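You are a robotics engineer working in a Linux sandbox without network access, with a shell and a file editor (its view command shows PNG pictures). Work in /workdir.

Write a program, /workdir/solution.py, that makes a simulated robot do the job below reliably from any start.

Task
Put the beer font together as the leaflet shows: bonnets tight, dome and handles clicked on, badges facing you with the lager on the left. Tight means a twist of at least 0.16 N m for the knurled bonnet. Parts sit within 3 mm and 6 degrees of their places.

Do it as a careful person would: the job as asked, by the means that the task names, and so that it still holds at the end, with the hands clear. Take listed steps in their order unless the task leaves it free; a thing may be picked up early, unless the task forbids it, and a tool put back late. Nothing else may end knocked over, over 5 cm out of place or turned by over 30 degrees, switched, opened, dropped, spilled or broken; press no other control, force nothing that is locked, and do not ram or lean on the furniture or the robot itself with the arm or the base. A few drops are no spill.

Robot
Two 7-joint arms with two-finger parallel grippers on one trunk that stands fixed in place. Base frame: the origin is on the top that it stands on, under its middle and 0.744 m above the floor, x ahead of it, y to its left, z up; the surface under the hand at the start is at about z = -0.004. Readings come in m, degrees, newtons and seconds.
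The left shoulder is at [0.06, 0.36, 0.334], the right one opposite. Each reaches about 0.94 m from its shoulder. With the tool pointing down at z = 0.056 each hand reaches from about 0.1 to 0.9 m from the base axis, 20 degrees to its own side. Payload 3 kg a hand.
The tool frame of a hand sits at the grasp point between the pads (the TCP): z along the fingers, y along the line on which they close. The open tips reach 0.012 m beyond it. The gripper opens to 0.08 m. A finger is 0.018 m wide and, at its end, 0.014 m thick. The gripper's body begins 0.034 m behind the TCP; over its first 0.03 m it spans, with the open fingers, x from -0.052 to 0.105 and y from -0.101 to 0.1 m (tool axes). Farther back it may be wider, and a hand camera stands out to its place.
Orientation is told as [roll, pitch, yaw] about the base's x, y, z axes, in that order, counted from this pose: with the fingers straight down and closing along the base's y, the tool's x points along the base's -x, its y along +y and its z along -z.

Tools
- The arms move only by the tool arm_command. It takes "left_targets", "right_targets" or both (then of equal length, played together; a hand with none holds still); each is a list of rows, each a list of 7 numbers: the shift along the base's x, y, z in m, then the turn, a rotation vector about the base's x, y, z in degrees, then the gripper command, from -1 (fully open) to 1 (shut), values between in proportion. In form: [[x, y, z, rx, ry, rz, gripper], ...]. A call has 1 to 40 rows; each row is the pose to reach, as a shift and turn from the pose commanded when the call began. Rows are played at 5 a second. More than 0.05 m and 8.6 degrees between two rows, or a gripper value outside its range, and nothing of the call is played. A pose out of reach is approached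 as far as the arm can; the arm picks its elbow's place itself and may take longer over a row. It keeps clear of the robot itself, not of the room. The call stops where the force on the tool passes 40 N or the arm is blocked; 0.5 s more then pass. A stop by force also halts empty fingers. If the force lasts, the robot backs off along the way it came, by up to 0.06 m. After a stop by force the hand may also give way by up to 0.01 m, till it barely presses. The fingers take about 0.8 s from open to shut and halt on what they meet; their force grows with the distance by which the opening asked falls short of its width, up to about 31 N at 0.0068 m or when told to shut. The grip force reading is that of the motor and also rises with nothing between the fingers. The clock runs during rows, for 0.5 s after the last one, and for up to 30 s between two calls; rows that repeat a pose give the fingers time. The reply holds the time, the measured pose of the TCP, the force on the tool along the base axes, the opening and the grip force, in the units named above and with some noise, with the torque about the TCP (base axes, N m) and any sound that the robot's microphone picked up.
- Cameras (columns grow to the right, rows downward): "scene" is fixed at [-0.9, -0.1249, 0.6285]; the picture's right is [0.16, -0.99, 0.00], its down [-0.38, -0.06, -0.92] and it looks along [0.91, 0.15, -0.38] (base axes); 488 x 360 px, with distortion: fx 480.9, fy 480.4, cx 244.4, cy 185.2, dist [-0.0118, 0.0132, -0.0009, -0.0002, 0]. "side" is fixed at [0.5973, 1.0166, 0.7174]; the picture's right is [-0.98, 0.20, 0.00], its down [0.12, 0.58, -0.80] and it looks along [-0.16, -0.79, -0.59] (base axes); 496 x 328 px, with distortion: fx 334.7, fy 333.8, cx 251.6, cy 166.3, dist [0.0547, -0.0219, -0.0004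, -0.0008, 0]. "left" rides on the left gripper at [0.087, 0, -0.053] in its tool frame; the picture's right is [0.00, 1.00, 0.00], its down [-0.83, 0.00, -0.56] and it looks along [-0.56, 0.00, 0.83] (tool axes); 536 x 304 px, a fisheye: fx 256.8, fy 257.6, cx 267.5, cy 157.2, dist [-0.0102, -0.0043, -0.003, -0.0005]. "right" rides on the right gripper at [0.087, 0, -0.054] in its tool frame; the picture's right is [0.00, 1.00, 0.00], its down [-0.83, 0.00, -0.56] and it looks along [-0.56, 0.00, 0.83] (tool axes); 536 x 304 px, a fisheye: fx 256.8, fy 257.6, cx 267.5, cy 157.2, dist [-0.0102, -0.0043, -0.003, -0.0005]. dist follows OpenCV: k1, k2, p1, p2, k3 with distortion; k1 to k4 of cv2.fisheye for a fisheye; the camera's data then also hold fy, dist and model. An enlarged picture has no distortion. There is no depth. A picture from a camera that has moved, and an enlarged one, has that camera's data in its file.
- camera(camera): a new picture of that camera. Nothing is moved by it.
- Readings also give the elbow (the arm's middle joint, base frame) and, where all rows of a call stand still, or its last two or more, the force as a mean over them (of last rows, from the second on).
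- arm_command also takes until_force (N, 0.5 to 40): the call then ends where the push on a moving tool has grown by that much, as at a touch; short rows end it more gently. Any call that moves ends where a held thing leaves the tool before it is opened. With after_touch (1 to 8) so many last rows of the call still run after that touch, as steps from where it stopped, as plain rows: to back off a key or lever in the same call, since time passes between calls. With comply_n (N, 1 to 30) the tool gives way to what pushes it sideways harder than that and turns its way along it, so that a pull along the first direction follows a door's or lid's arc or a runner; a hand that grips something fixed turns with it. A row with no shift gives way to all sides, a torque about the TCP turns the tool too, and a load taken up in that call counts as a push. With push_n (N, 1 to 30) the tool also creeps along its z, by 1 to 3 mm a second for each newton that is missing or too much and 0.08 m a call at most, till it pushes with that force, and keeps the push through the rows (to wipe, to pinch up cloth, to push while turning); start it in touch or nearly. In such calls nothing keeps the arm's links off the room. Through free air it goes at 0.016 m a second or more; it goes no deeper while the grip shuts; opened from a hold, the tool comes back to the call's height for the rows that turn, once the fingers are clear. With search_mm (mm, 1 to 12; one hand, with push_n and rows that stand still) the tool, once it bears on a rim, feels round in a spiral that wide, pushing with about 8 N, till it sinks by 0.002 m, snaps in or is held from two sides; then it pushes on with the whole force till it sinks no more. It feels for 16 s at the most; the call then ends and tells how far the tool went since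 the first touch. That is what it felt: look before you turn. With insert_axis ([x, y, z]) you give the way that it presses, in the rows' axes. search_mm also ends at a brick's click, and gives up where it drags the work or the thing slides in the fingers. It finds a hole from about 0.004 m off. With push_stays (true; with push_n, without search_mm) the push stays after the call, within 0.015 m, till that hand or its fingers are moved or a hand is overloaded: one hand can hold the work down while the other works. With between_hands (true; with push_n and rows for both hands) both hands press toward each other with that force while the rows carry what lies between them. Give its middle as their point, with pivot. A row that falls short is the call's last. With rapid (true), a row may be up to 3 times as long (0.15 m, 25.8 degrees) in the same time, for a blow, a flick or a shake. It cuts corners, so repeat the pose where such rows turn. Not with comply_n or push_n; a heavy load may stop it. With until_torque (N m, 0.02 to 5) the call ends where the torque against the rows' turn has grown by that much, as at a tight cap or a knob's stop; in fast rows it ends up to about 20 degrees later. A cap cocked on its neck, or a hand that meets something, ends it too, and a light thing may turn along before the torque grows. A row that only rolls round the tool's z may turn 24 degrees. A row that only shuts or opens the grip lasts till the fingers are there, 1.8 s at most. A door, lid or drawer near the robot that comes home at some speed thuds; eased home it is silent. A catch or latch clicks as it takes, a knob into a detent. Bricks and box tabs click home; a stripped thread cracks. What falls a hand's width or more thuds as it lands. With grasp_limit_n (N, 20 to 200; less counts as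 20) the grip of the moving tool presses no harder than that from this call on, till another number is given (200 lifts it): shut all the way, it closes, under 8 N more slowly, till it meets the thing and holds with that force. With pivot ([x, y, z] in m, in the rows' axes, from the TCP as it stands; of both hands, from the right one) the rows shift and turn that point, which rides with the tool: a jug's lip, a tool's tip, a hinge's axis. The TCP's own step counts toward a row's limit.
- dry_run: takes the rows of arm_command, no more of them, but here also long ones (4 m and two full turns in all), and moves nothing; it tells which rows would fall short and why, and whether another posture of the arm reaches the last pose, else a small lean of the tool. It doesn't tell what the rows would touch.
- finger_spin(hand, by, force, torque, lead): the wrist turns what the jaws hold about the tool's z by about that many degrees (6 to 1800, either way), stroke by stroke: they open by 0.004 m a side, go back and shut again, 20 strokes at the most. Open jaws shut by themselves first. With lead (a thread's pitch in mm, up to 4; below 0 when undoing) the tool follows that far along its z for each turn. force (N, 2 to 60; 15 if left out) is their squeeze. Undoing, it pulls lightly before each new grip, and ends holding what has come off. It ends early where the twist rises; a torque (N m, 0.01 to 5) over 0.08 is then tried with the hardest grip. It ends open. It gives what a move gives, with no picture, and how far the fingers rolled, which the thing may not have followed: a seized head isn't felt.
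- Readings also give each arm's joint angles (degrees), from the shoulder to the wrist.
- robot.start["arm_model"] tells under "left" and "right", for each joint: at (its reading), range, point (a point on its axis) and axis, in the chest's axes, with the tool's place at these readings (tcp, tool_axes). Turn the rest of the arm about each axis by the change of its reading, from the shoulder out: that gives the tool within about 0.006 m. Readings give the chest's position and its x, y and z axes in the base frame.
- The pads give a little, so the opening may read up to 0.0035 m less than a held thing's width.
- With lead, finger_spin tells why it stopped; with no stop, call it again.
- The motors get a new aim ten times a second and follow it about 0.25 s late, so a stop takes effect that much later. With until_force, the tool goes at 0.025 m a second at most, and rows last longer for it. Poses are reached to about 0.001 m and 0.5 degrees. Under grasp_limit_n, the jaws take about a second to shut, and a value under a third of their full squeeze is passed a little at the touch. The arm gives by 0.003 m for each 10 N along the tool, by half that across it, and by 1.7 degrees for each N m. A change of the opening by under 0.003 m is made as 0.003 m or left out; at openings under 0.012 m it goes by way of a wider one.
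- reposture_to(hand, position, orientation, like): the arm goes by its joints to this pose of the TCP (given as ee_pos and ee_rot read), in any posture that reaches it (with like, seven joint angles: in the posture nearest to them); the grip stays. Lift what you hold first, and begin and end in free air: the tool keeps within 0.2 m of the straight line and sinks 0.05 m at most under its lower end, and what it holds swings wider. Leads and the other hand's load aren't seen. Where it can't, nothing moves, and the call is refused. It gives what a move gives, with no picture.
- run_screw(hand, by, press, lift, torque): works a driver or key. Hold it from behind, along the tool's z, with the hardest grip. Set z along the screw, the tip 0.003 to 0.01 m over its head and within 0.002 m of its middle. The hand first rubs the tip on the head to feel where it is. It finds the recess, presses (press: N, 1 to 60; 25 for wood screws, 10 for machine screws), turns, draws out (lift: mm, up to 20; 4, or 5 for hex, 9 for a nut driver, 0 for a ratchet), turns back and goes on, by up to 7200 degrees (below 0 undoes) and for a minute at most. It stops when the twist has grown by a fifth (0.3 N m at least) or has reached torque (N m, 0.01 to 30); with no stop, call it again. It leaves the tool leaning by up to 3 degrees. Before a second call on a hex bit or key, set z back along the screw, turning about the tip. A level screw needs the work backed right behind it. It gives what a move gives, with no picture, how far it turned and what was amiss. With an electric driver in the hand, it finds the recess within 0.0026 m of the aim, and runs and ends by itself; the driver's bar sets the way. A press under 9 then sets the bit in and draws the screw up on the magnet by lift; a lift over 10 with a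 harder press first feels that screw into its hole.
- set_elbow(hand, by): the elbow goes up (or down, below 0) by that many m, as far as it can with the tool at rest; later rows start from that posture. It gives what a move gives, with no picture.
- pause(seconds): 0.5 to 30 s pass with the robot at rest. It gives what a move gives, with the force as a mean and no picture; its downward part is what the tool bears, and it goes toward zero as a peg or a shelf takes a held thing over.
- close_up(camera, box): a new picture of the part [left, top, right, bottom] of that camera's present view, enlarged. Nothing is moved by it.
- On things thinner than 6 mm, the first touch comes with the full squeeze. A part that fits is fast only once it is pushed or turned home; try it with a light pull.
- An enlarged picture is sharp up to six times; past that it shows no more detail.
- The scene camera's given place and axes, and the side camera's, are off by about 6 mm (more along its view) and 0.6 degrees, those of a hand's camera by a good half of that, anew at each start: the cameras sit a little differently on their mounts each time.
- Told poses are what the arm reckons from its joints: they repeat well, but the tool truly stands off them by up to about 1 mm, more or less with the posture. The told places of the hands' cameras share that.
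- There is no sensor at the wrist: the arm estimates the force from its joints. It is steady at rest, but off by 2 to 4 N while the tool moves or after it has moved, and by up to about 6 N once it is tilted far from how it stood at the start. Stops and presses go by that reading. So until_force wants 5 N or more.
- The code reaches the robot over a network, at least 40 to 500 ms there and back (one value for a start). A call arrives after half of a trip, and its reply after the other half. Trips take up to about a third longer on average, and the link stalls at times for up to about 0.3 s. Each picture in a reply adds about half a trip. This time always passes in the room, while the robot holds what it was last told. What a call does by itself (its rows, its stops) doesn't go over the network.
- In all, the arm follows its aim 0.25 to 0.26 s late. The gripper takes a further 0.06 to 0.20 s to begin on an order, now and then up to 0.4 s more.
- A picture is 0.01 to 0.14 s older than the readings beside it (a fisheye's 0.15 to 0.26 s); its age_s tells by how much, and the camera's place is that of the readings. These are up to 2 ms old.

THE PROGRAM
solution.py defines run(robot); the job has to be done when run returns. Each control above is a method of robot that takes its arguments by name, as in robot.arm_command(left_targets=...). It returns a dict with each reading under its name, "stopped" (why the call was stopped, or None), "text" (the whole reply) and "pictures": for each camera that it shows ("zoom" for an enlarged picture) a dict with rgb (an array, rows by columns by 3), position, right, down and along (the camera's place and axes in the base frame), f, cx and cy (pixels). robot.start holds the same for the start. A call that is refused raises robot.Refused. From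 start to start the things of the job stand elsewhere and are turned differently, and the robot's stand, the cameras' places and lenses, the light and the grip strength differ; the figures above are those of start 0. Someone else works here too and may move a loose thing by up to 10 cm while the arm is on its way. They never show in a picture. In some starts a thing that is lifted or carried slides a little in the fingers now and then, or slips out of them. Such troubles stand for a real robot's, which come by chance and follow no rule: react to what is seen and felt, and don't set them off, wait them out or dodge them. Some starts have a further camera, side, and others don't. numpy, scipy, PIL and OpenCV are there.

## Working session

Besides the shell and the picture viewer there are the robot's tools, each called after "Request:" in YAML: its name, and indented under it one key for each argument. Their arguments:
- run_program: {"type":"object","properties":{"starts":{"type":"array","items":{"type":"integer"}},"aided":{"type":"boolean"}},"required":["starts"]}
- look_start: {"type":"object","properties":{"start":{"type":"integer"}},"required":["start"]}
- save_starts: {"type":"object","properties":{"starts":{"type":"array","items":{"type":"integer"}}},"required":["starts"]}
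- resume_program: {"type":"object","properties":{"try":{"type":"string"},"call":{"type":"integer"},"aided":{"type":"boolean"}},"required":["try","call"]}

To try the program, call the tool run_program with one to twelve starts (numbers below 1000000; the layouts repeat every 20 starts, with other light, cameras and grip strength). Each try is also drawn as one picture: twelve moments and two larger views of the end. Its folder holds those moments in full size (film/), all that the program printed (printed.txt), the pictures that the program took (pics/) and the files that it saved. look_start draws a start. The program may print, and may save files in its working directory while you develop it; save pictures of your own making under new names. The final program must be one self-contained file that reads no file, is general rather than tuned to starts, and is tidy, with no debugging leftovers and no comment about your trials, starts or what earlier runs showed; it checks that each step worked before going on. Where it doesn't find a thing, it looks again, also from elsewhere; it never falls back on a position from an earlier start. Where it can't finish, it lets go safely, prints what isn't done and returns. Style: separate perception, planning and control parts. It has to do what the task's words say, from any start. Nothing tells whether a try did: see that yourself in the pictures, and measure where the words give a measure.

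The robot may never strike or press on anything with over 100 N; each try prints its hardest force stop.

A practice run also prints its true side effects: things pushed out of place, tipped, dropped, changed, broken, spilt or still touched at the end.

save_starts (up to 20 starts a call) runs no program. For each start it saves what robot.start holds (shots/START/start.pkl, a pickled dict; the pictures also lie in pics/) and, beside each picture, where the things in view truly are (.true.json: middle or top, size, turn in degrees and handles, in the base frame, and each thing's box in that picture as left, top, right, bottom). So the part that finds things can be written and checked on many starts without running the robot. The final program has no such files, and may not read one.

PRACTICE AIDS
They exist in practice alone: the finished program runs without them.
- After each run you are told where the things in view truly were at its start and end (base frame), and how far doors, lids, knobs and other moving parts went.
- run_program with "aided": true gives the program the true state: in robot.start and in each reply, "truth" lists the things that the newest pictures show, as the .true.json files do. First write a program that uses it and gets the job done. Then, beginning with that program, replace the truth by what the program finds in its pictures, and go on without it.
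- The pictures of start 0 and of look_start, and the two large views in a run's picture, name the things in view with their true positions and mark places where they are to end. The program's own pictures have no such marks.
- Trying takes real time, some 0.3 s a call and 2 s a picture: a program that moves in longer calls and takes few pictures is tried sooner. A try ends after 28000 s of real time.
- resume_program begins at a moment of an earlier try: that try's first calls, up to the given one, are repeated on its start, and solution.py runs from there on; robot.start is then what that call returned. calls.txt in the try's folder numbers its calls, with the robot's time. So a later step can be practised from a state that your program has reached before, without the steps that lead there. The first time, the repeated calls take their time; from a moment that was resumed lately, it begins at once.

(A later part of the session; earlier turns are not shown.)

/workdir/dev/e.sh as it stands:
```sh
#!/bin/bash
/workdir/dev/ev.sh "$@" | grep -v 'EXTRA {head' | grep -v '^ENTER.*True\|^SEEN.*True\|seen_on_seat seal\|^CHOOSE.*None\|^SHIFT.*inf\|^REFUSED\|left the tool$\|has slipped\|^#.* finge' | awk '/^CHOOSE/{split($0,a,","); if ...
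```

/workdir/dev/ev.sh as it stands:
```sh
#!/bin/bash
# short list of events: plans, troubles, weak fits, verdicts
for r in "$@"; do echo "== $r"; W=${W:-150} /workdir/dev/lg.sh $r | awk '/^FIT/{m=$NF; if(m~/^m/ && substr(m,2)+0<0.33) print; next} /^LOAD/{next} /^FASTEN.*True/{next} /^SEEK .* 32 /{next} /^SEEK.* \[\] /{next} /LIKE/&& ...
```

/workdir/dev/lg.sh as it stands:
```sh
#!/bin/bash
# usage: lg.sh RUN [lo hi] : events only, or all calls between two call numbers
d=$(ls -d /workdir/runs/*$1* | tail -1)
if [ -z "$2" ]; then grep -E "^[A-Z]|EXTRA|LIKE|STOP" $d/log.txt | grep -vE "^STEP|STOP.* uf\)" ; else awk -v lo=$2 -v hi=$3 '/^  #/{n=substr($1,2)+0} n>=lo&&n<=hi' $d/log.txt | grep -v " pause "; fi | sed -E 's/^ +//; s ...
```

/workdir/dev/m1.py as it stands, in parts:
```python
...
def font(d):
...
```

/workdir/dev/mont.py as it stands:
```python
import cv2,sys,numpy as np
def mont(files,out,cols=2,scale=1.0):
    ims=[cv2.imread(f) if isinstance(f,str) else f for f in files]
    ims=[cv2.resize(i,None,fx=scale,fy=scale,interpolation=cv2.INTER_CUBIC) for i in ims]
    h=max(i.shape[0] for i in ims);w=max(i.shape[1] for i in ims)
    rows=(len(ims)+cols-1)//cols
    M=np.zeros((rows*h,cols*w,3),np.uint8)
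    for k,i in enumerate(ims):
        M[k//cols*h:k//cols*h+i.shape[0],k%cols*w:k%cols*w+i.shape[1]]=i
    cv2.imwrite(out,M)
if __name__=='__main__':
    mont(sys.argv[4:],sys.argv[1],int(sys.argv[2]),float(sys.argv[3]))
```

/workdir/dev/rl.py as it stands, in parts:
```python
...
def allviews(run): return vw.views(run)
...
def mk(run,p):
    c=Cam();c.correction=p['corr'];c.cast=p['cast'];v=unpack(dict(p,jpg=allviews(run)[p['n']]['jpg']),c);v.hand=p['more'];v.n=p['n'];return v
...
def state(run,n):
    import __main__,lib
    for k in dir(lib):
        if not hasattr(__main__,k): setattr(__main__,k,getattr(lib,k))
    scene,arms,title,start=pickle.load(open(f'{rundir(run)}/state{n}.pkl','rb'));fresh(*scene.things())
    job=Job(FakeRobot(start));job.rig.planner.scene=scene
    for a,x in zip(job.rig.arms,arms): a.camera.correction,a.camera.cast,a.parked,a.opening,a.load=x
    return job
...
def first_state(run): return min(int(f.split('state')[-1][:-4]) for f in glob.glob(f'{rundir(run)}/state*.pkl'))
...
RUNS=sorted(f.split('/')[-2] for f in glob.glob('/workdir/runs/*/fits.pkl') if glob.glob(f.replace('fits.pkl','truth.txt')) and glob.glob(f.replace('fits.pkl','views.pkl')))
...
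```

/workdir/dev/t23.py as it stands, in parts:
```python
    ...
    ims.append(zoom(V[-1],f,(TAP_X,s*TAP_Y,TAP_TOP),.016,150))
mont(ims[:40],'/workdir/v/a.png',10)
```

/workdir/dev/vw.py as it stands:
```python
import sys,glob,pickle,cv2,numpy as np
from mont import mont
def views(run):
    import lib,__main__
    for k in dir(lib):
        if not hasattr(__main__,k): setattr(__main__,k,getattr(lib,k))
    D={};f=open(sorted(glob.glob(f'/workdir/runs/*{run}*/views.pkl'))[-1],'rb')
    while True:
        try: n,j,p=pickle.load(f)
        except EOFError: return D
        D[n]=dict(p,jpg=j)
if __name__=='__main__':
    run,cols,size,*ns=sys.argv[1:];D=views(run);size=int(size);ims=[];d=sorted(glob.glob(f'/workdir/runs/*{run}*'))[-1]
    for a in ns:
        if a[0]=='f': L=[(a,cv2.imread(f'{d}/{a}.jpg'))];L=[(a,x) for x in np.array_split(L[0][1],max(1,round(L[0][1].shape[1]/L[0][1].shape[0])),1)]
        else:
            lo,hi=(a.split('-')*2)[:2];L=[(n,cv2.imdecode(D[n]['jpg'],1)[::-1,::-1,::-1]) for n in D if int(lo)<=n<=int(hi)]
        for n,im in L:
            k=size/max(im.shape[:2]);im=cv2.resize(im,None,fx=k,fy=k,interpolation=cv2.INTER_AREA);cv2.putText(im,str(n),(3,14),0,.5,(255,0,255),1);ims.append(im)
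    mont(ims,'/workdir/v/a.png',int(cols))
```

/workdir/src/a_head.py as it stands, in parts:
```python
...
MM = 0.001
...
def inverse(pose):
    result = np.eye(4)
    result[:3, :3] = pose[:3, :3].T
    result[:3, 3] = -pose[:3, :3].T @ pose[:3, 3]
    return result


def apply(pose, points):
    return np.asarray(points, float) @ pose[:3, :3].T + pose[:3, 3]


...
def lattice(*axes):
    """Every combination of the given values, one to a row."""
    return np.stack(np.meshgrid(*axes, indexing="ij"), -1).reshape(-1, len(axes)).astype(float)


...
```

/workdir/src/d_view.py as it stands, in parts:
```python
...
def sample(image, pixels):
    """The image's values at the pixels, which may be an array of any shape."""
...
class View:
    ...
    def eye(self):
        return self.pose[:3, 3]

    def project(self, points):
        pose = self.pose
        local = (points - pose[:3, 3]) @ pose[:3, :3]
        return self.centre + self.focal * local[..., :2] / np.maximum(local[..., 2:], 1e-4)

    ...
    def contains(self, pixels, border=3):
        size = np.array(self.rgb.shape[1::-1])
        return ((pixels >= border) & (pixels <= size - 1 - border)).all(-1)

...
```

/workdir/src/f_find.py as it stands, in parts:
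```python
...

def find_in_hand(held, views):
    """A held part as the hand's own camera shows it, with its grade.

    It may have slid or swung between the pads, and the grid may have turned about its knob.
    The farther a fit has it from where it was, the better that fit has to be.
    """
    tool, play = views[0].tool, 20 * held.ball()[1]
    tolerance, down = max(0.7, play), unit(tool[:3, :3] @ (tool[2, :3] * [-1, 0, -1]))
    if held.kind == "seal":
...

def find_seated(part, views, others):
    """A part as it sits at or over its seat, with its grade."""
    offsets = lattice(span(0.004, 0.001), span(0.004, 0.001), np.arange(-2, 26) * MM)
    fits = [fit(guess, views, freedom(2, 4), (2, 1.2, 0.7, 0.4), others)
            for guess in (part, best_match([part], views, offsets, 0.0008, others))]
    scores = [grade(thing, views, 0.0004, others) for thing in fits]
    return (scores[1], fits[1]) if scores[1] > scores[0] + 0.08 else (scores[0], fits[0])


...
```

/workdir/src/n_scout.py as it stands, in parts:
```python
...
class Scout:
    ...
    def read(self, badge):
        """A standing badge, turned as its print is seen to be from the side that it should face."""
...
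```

```bash
cd /workdir/dev && cat > t60.py <<'E'
from rl import *
import sys
ims=[]
for run in sys.argv[1:]:
    job=state(run,first_state(run));S=job.rig.scene;D=allviews(run)
    V=[]
    for n in D:
        if n<first_state(run):
            p=dict(D[n]);p['corr']=[a for a in job.rig.arms if a.side==p['side']][0].camera.correction;p['cast']=np.ones(3)
            v=mk(run,p)
            if v.eye[2]>0.45: V.append(v)
    row=[]
    for z in (0,0.125):
        g=lattice(np.arange(700,100,-3),np.arange(600,-700,-4),[0])*MM;P=apply(S.font.pose,g);P[:,2]=S.table+z
        acc=np.zeros((len(P),3));w=np.zeros(len(P))
        for v in V:
            px=v.project(P);ok=v.contains(px)&(apply(inverse(v.pose),P)[:,2]>0.05)
            acc[ok]+=sample(v.rgb,px[ok]);w[ok]+=1
        im=(acc/np.maximum(w,1)[:,None]).reshape(200,-1,3)[...,::-1].astype(np.uint8).copy()
        for x in (300,400,500): cv2.line(im,(0,(700-x)//3),(12,(700-x)//3),(0,255,0));cv2.line(im,(160,(700-x)//3),(172,(700-x)//3),(0,255,0));cv2.putText(im,str(x),(12,(700-x)//3+4),0,.35,(0,255,0))
        cv2.putText(im,f'{run[4:]} s{S.font.scale:.2f} z{z}',(3,190),0,.4,(255,0,255));ims.append(im)
    allviews.cache_clear()
mont(ims,'/workdir/v/a.png',4)
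E
python3 t60.py 040_start81 040_start76 040_start77 040_start67 038_start70 038_start72 038_start74 037_start64
```

```text
(no output)
```

View /workdir/v/a.png

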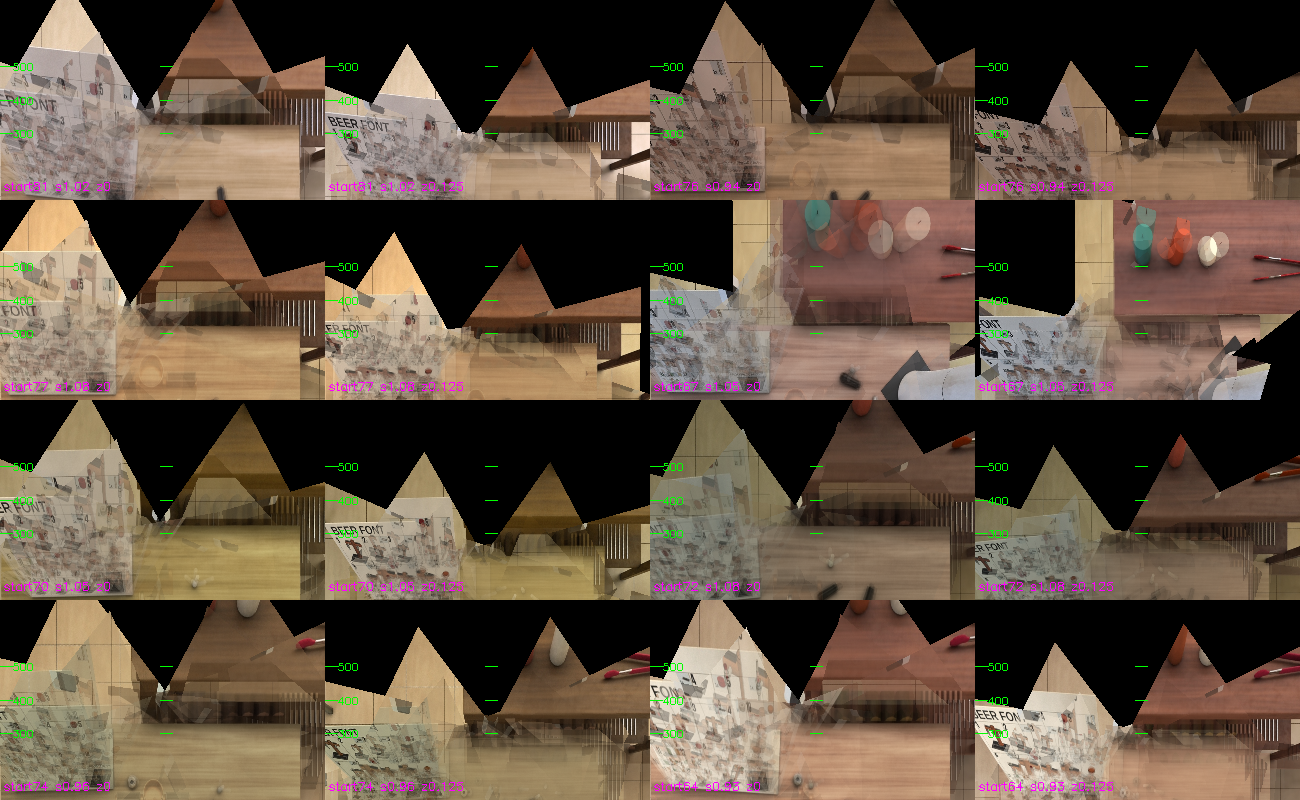

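```bash
cd /workdir/dev && cat t56.py; cat ed.py; ls ../runs/040_start81/scene*.pkl ../runs/040_start67/scene*.pkl; ./e.sh 040_start67
```

```text
from rl import *
import sys
run=sys.argv[1];job=state(run,first_state(run));P=job.rig.planner
for n in sys.argv[2:]:
    P.scene,step=pickle.load(open(f'{rundir(run)}/scene{n}.pkl','rb'));fresh(*P.scene.things())
    for part in [p for p in P.scene.loose if p.kind==step.kind]:
        print(n,part.pose[:3].round(2).tolist(),'table',P.scene.table,'low',part.surface(.003)[:,2].min(),lean_of(part),true_at(run,int(n),part.kind,part.origin))
        seat=step.place(P.scene.font)
        grips=[h for h in P.holds_on(part) if h.cost<MAKESHIFT]
        lv=[h for h in P.level_holds(part,lean_of(part)) if h.cost<MAKESHIFT]
        for arm in P.arms:
            g=P.to_grasp(arm,part,lv,True);s=P.to_place(arm,part,lv,seat,True)
            print(arm.side,[(round(angle_between(h.grip[:3,2],-UP)*np.sign(h.grip[2,0])),round(float(a.cost),1),round(float(b.cost),1)) for h,a,b in zip(lv,g,s)])
def sub(f,a,b):
    f='/workdir/'+(f if '/' in f else f'src/{f}.py');s=open(f).read();assert s.count(a)==1,(f,a[:60],s.count(a));open(f,'w').write(s.replace(a,b))
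def between(f,a,b,new):
    "replaces from the start of a up to (not including) b"
    f='/workdir/'+(f if '/' in f else f'src/{f}.py');s=open(f).read();assert s.count(a)==1,(f,a,s.count(a));i=s.index(a);j=s.index(b,i+1) if b else len(s);open(f,'w').write(s[:i]+new+s[j:])
../runs/040_start67/scene128.pkl
../runs/040_start67/scene198.pkl
../runs/040_start67/scene270.pkl
../runs/040_start67/scene318.pkl
../runs/040_start67/scene319.pkl
../runs/040_start67/scene372.pkl
../runs/040_start67/scene421.pkl
../runs/040_start67/scene439.pkl
../runs/040_start67/scene451.pkl
../runs/040_start67/scene463.pkl
../runs/040_start67/scene475.pkl
../runs/040_start67/scene66.pkl
../runs/040_start67/scene95.pkl
../runs/040_start81/scene1048.pkl
../runs/040_start81/scene131.pkl
../runs/040_start81/scene178.pkl
../runs/040_start81/scene214.pkl
../runs/040_start81/scene251.pkl
../runs/040_start81/scene289.pkl
../runs/040_start81/scene323.pkl
../runs/040_start81/scene363.pkl
../runs/040_start81/scene402.pkl
../runs/040_start81/scene439.pkl
../runs/040_start81/scene478.pkl
../runs/040_start81/scene512.pkl
../runs/040_start81/scene548.pkl
../runs/040_start81/scene619.pkl
../runs/040_start81/scene634.pkl
../runs/040_start81/scene66.pkl
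../runs/040_start81/scene688.pkl
../runs/040_start81/scene772.pkl
../runs/040_start81/scene841.pkl
../runs/040_start81/scene91.pkl
../runs/040_start81/scene955.pkl
== 040_start67
SHIFT tray 11.17 (left,(0.0),[0.37,-0.12,-0.])
SHIFT tray 11.06 (left,(0.0),[0.37,-0.12,-0.])
 right arm has no room
SHIFT tray 11.06 (left,(0.0),[0.37,-0.12,-0.])
#141 r 4x[-0.3,0.2,35] [397.3,-78,50.7] F [0,1.7,-1.7] w 0.0 23.4  STOP row 4 (right hand): the held thing left the tool; the commanded pose is 
SETBACK stopped in row 4 (right hand): the held thing left the tool; the commanded pose is now the measured one
SEEK tray 8 [(0.29,[371,-116,7],1.0)]
SEEK tray 24 [(0.38,[371,-118,10],1.0)]
SHIFT tray 11.06 (left,(0.0),[0.37,-0.12,-0.])
#240 r 3x[0,0,0] push_n=8 search_mm=4 insert_axis=[0,0,-1] [134.8,153.8,27.6] F [0.3,0.7,-1.6] w 3.1 31.1  STOP row 3 (right hand): it sank and 
ENTER drip tray False [0.36 -0.03 27.69] T[6.1 5.6 -2.1]
#248 r 3x[0,0,0] push_n=8 search_mm=4 insert_axis=[0,0,-1] [132.6,151.9,27.2] F [2.8,0.9,9] w 3.1 31.0  EXTRA {the right tool went since the 
ENTER drip tray False [0.44 0.14 28.07] T[6. 5.4 -1.5]
 drip tray does not go in
SHIFT tray 11.30 (right,(0.0),[0.43,-0.09,-0.])
SHIFT grid 11.46 (left,(1.6),[0.37,-0.12,-0.])
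CHOOSE @318 drip grid (right,tilt,28,1.12,3.29,0.031)
 right arm finds no way
SHIFT grid 11.39 (left,(1.6),[0.37,-0.12,-0.])
SHIFT grid 8.33 (left,(0.0),[0.43,-0.09,-0.])
 seal is out of reach
SEEK seal 8 [(0.68,[145,257,11],1.0)]
 seal is out of reach
SEEK seal 8 [(0.71,[86,240,13],1.0)]
 seal is out of reach
SEEK seal 8 [(0.51,[145,257,12],1.0)]
 seal is out of reach
SEEK seal 8 [(0.53,[86,240,13],1.0)]
 seal is out of reach
```

```bash
cd /workdir/dev && ./lg.sh 040_start67 95 130 | cut -c1-170; echo ...; ./lg.sh 040_start67 198 250 | cut -c1-170
```

```text
#95 l 4x[0.0,0.0,40.0] [409.5,-95.7,94.2] F [-3.2,3.5,2.0] w 19.0 0.0  
SHIFT tray 11.06326056186052 ('left',(0.0),([0.37,-0.12,-0.]))
CHOOSE @95 drip tray ('right','tilt',0,0.33,0.19,0.017) 15s
#96 r 3x[0.0,0.0,0.0] [145.6,-848.2,467.7] F [2.2,1.8,0.4] w 16.9 0.1  
#97 repos l [409.3,-96.5,234.5] F [-1.0,1.2,0.7] w 19.0 0.0 [49,11,4,120,0,49,-7]  
#98 repos l [538.7,478.1,334.6] F [-2.2,2.4,1.7] w 19.0 0.0 [-12,-9,-1,129,-1,60,-3]  
#99 repos l [145.9,847.3,468.5] F [-1.6,3.1,1.7] w 19.0 0.0 [-80,-12,0,112,0,80,0]  
#100 repos r [539.2,-277.4,431.5] F [0.4,0.2,0.1] w 16.9 0.2 [8,-14,1,119,0,75,75]  
#101 repos r [399.1,-78.4,245.4] F [0.8,1.3,1.1] w 16.9 0.1 [37,-11,2,145,0,46,99]  
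#102 repos r [399.1,-78.4,106.1] F [1.9,1.6,-0.2] w 16.9 0.0 [37,8,3,149,-1,23,100]  
#106 r 6x[0.1,-0.5,-50.1] uf=12 [399.7,-79.2,56.1] F [1.5,-0.5,-0.9] w 16.9 0.0  
FIT4 inspect tray [0.06 -0.75 1.82] [0.02 -0.56 -0.08] s1.000 g0.06>0.36 m0.44
#110 r 1x[-0.9,0.1,-2.0] [398.9,-79.0,54.0] F [1.2,0.1,0.9] w 16.9 0.1  
#111 r 8x[0.2,-0.3,-36.0] uf=7 [399.2,-79.6,17.7] F [1.9,0.6,0.5] w 16.9 0.0  
#112 r 3x[0.0,0.0,0.0] grasp_limit_n=200 [398.9,-79.7,17.7] F [1.6,1.0,0.9] w 3.1 30.9  
#113 r 4x[-0.2,0.3,35.0] [398.5,-79.8,52.8] F [0.7,0.3,-1.0] w 3.1 30.8  
#114 r 4x[-0.2,0.3,40.0] [397.4,-79.4,93.0] F [0.9,1.2,-2.7] w 3.1 31.0  
FIT5 check_load tray [-0.16 -0.07 -0.73] [-1.16 0.57 0.06] s1.008 g0.44>0.49 m0.48
LOAD T[-0.5 1.7 1.5] tilt 0/1
SETBACK the right arm has no room
FIT6 check_load tray [0.08 0.03 -0.2] [-0.06 0.02 0.01] s1.007 g0.33>0.48 m0.47
LOAD T[-0.5 1.6 1.4] tilt 0/1
#120 repos r [398.1,-78.9,85.8] F [-0.2,0.1,-2.2] w 3.1 31.3 [39,12,1,148,-3,22,102]  
#121 r 4x[0.4,0.1,-39.8] uf=12 [398.3,-78.7,46.3] F [2.7,-0.2,-2.4] w 3.1 31.0  
FIT7 check_load tray [0.16 0.35 0.27] [0.42 -0.2 -0.57] s1.004 g0.32>0.46 m0.46
LOAD T[-0.5 2. 1.9] tilt 1/1
#125 r 18x[0.0,0.0,-35.3] uf=7 [399.1,-77.8,17.7] F [2.0,2.2,-3.1] w 3.1 31.1  STOP row 17 (right uf) 
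#126 r 3x[0.0,0.0,0.0] [398.7,-79.1,17.9] F [1.7,2.1,-0.6] w 18.2 0.1  
#127 r 4x[-0.1,-0.3,35.2] [398.8,-79.4,52.7] F [0.4,0.7,-1.2] w 18.2 0.1  
#128 r 4x[0.0,0.0,40.0] [398.7,-79.2,93.1] F [1.8,1.5,-0.9] w 18.2 0.1  
SHIFT tray 11.065348279716229 ('left',(0.0),([0.37,-0.12,-0.]))
CHOOSE @128 drip tray ('right','tilt',0,0.33,0.2,0.017) 15s
#129 r 3x[0.0,0.0,0.0] [398.7,-79.1,92.9] F [2.0,1.5,-0.7] w 18.2 0.0  
#130 repos r [397.6,-78.3,104.4] F [2.3,-0.3,-0.3] w 18.2 0.0 [39,9,1,149,-2,23,102]  
...
#199 r 3x[0.0,0.0,0.0] [146.5,-847.9,467.9] F [1.2,0.4,1.8] w 16.9 0.0  
#200 repos l [464.5,412.4,453.1] F [-1.7,1.0,1.6] w 19.0 0.0 [-6,-19,-1,119,0,93,0]  
#201 repos l [146.6,847.5,468.1] F [-2.0,1.4,0.0] w 19.0 0.1 [-79,-12,-1,112,0,80,0]  
#202 repos r [539.9,-276.2,431.1] F [0.9,-1.1,1.6] w 16.9 0.0 [8,-14,1,120,1,73,74]  
#203 repos r [399.0,-77.6,246.3] F [2.2,0.0,0.6] w 16.9 0.1 [38,-12,1,146,1,45,99]  
#204 repos r [398.9,-78.6,105.4] F [3.2,1.0,3.4] w 16.9 0.0 [37,8,2,150,0,21,99]  
#208 r 5x[0.3,1.6,-49.4] uf=12 [398.7,-77.0,56.8] F [1.7,3.0,1.0] w 16.9 0.1  
FIT9 inspect tray [-0.41 -1.09 1.4] [-0.02 -1.23 0.12] s1.000 g0.16>0.45 m0.48
#212 r 1x[-1.1,-0.1,-1.9] [398.3,-76.9,55.1] F [1.4,1.7,1.3] w 16.9 0.2  
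#213 r 8x[0.8,-0.0,-36.0] uf=7 [398.3,-76.6,18.7] F [0.2,0.5,0.5] w 16.9 0.1  
#214 r 3x[0.0,0.0,0.0] grasp_limit_n=200 [398.1,-76.9,19.0] F [0.9,-0.1,1.7] w 3.1 31.0  
#215 r 4x[-0.4,0.6,35.0] [397.9,-76.1,53.7] F [1.1,-1.6,-3.0] w 3.1 30.9  
#216 r 4x[-0.9,0.0,40.0] [397.9,-76.2,93.8] F [1.4,1.4,-3.6] w 3.1 31.4  
FIT10 check_load tray [-0.3 0.18 -0.82] [-1.21 0.08 0.04] s0.998 g0.30>0.51 m0.48
LOAD T[-0.5 0.7 0.3] tilt 1/3
#220 repos r [435.1,81.4,296.2] F [3.9,0.8,-2.4] w 3.1 30.8 [47,-1,2,141,-7,4,78]  
#221 repos r [435.1,108.9,340.4] F [2.4,1.5,-1.7] w 3.1 30.6 [47,-2,3,139,-6,0,81]  
#222 repos r [155.8,141.1,389.2] F [2.2,-0.6,-1.8] w 3.1 30.8 [107,-7,-42,122,44,76,0]  
#223 repos r [113.8,134.3,354.4] F [1.8,-1.6,0.5] w 3.1 31.2 [108,-5,-40,125,46,77,5]  
#224 repos r [42.4,142.5,259.8] F [1.7,-0.3,-2.3] w 3.1 31.1 [112,5,-31,125,38,70,3]  
#225 repos r [43.9,127.5,172.8] F [1.8,-0.2,-1.1] w 3.1 30.8 [112,15,-27,124,29,66,-6]  
#226 repos r [48.4,133.7,105.8] F [1.3,-0.1,-0.8] w 3.1 31.1 [114,22,-26,127,32,52,-12]  
#227 repos r [95.4,131.1,65.7] F [0.7,0.4,-0.5] w 3.1 30.9 [116,26,-29,131,26,38,-6]  
#228 repos r [126.7,157.6,55.5] F [0.1,-0.2,-1.6] w 3.1 30.7 [116,30,-30,130,30,27,12]  
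#232 r 1x[5.9,-4.6,-5.8] uf=12 [132.6,153.6,49.4] F [0.7,0.2,-0.8] w 3.1 31.4  
FIT11 font_near font [-0.12 -0.25 0.6] [0. -0. 0.01] s1.000 g0.58>0.62 
FIT12 check_load tray [-0.18 0.57 -3.78] [-0.51 0.03 0.14] s0.992 g0.12>0.26 m0.26
LOAD T[5. 5.5 -6.9] tilt 6/1
#238 r 2x[0.6,-0.7,-20.9] uf=12 [133.2,153.4,29.5] F [3.6,0.1,0.9] w 3.1 30.7  
#239 r 10x[0.0,0.0,-20.8] uf=7 [132.7,152.9,28.2] F [2.8,-0.8,-1.3] w 3.1 30.9  STOP row 3 (right uf) 
#240 r 3x[0.0,0.0,0.0] push_n=8 search_mm=4 insert_axis=[0,0,-1] [134.8,153.8,27.6] F [0.3,0.7,-1.6] w 3.1 31.1  STOP row 3 (right hand): it sank and bears again,or is he
#241 r 9x[0.0,0.0,-19.6] uf=7 [134.7,153.8,27.5] F [0.4,0.9,-2.3] w 3.1 31.0  STOP row 2 (right uf) 
#242 r 4x[-1.5,-1.5,21.3] [133.5,152.2,49.1] F [2.1,1.4,-3.3] w 3.1 30.5  
ENTER drip tray False [0.36 -0.03 27.69] T[6.1 5.6 -2.1] tilt 2/0
FIT13 check_load tray [-0.01 0.2 1.08] [0.22 0.08 -0.15] s0.986 g0.06>0.35 m0.33
LOAD T[6.2 5.4 -1.] tilt 2/0
#246 r 2x[0.2,-0.0,-18.9] uf=12 [133.8,152.5,29.6] F [0.5,0.0,-1.6] w 3.1 31.1  
#247 r 10x[0.0,0.0,-20.8] uf=7 [133.7,152.6,27.3] F [1.8,0.7,-1.8] w 3.1 30.9  STOP row 4 (right uf) 
#248 r 3x[0.0,0.0,0.0] push_n=8 search_mm=4 insert_axis=[0,0,-1] [132.6,151.9,27.2] F [2.8,0.9,9.0] w 3.1 31.0  EXTRA {'the right tool went since the first touch': [-0.00
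#249 r 9x[0.0,0.0,-18.2] uf=7 [131.9,150.8,27.1] F [0.7,1.0,-0.6] w 3.1 31.0  STOP row 3 (right uf) 
#250 r 4x[1.4,1.5,22.8] [133.6,151.9,50.1] F [1.7,1.8,-2.9] w 3.1 30.8  
ENTER drip tray False [0.44 0.14 28.07] T[6. 5.4 -1.5] tilt 2/1
SETBACK the drip tray does not go in
```

```bash
cd /workdir/dev && python3 vw.py 040_start67 4 320 f10 f12 f13 && grep -n "^22[0-9] \|^23[0-9] \|^21[4-9] " ../runs/040_start67/truth.txt | python3 -c "
import sys
for l in sys.stdin:
    k,r=l.split(' ',1);r=eval(r)
    for x in r:
        if 'tray' in x['name']: print(k,x['centre'],x.get('yaw'),x.get('tilt'))
"; M=1 ./lg.sh 040_start67 214 238 | grep '^#' | sed -E 's/F .* M /M /'
```

```text
214:214 [0.37, -0.118, 0.011] 121.0 0
215:215 [0.369, -0.117, 0.045] 120.0 1
216:216 [0.369, -0.117, 0.085] 120.0 1
217:217 [0.369, -0.117, 0.085] 120.0 1
218:218 [0.369, -0.117, 0.085] 120.0 1
219:219 [0.369, -0.117, 0.085] 120.0 1
220:220 [0.445, 0.04, 0.269] 155.0 36
221:221 [0.445, 0.071, 0.308] 152.0 43
222:222 [0.184, 0.14, 0.342] -119.0 51
223:223 [0.14, 0.126, 0.306] -120.0 53
224:224 [0.08, 0.139, 0.22] -113.0 40
225:225 [0.088, 0.134, 0.141] -102.0 32
226:226 [0.094, 0.146, 0.078] -101.0 25
227:227 [0.147, 0.142, 0.049] -108.0 16
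228:228 [0.18, 0.15, 0.046] -130.0 6
229:229 [0.18, 0.15, 0.046] -130.0 6
230:230 [0.18, 0.15, 0.046] -130.0 6
231:231 [0.18, 0.15, 0.046] -130.0 6
232:232 [0.186, 0.146, 0.039] -130.0 6
233:233 [0.186, 0.146, 0.039] -130.0 6
234:234 [0.186, 0.146, 0.039] -130.0 6
235:235 [0.186, 0.146, 0.039] -130.0 6
236:236 [0.186, 0.146, 0.039] -130.0 6
237:237 [0.186, 0.146, 0.039] -130.0 6
238:238 [0.187, 0.146, 0.023] -130.0 2
239:239 [0.187, 0.145, 0.022] -130.0 2
#214 r 3x[0.0,0.0,0.0] grasp_limit_n=200 [398.1,-76.9,19.0] M [-0.11,0.25,0.16] R [0.7,-0.8,-59.5] 
#215 r 4x[-0.4,0.6,35.0] [397.9,-76.1,53.7] M [0.44,0.13,-0.17] R [1.2,-0.8,-59.6] 
#216 r 4x[-0.9,0.0,40.0] [397.9,-76.2,93.8] M [0.18,0.17,-0.12] R [1.2,-0.8,-59.6] 
#220 repos r [435.1,81.4,296.2] M [0.2,0.5,0.11] R [34.2,-11.6,-25.8] 
#221 repos r [435.1,108.9,340.4] M [0.15,0.39,-0.14] R [42.1,-10.3,-28.6] 
#222 repos r [155.8,141.1,389.2] M [0.17,0.37,0.05] R [45.4,17.8,56.2] 
#223 repos r [113.8,134.3,354.4] M [0.25,0.2,0.06] R [43.4,26.2,55.4] 
#224 repos r [42.4,142.5,259.8] M [0.22,0.44,0.19] R [27.4,23.5,63.8] 
#225 repos r [43.9,127.5,172.8] M [0.1,0.55,0.18] R [16.1,22.5,76.2] 
#226 repos r [48.4,133.7,105.8] M [0.07,0.08,0.08] R [12.6,15.8,77.6] 
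#227 repos r [95.4,131.1,65.7] M [0.1,0.25,0.02] R [1.1,9.7,72.0] 
#228 repos r [126.7,157.6,55.5] M [0.15,0.23,0.18] R [-1.3,-0.1,50.2] 
#232 r 1x[5.9,-4.6,-5.8] uf=12 [132.6,153.6,49.4] M [0.13,0.37,0.13] R [-1.1,0.0,49.7] 
#238 r 2x[0.6,-0.7,-20.9] uf=12 [133.2,153.4,29.5] M [0.26,0.37,0.23] R [-1.6,-0.5,49.6] 
```

View /workdir/v/a.png

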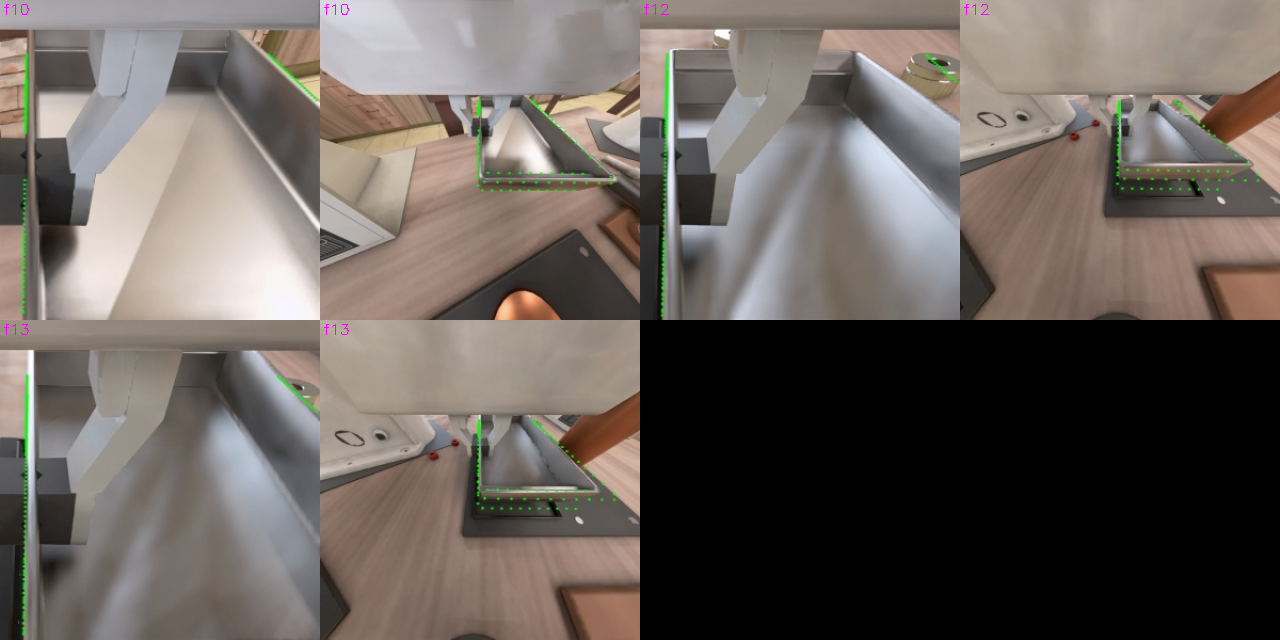

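```bash
cd /workdir/dev && sed -n '/^def match/,/^def grades/p' ../src/e_fit.py | head -70; python3 - <<'E'
from ed import *
s=open('../src/f_find.py').read()
i=s.index('def find_in_hand');j=s.index('def find_seated')
open('/tmp/old_fih.py','w').write(s[i:j].replace('find_in_hand','old_fih'))
E
ls ../runs | wc -l; python3 -c "
from rl import *
print(RUNS)"
```

```text
def match(thing, views, offsets, tolerance, others=(), samples=400):
    """From 0 to 1, how well the views show the thing's edges, for each offset from its place."""
    middle, radius = thing.ball()
    sums, most = np.zeros((2, len(offsets))), 1
    for view in views:
        rows = np.flatnonzero(view.contains(view.project(middle + offsets),
                                            -0.4 * radius / view.pixel_size(middle)))
        if not len(rows):
            continue
        points, along = thing.outline(view.eye, max(1.3 * tolerance, radius / 16),
                                      [*others, *view.hand])
        if len(points):
            some = np.linspace(0, len(points) - 1, min(samples, len(points))).astype(int)
            for part in np.array_split(rows, len(rows) // 4000 + 1):
                sums[:, part] += view.agreement(points[some], along[some], offsets[part], tolerance)
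            most = max(most, len(some))
    return sums[0] / (sums[1] + 0.2 * most)


def grade(thing, views, tolerance, others=()):
    """From 0 to 1, how well the views show the thing's edges. Its worst side counts for more."""
    middle, radius = thing.ball()
    sums, most = np.zeros((2, 4)), 60
    for view in views:
        if not view.shows(middle, 0.4 * radius):
            continue
        points, along = thing.outline(view.eye, radius / 20, [*others, *view.hand])
        outward = np.cross(along, points - view.eye)
        outward *= np.sign((outward * (points - middle)).sum(1))[:, None]
        across = np.cross(unit(middle - view.eye), thing.pose[:3, 1])
        sides = np.round(np.arctan2(outward @ across, outward @ thing.pose[:3, 1]) * 2 / math.pi) % 4
        for side in np.unique(sides):
            sums[:, int(side)] += view.agreement(points[sides == side], along[sides == side],
                                                 np.zeros((1, 3)), tolerance)[:, 0]
        most = max(most, len(points))
    overall = sums[0].sum() / (sums[1].sum() + most * min(0.05 * len(views), 0.5))
    return 0.6 * overall + 0.4 * ((sums[0] + 4 * overall) / (sums[1] + 4)).min()


def grades(thing, views, others=()):
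78
['013_start9', '014_start9', '015_start9', '016_start9', '017_start2', '018_start11', '018_start12', '020_start12', '023_start12', '024_start12', '025_start12', '026_start13', '026_start14', '026_start15', '029_start16', '029_start17', '029_start18', '030_start17', '030_start19', '030_start20', '030_start21', '033_start20', '033_start22', '033_start23', '033_start24', '034_start20', '034_start22', '034_start23', '034_start24', '035_start25', '035_start28', '035_start29', '035_start31', '036_start26', '036_start33', '036_start34', '036_start35', '037_start60', '037_start64', '037_start65', '037_start66', '037_start68', '037_start69', '038_start70', '038_start71', '038_start72', '038_start73', '038_start74', '038_start75', '040_start67', '040_start76', '040_start77', '040_start81']
```

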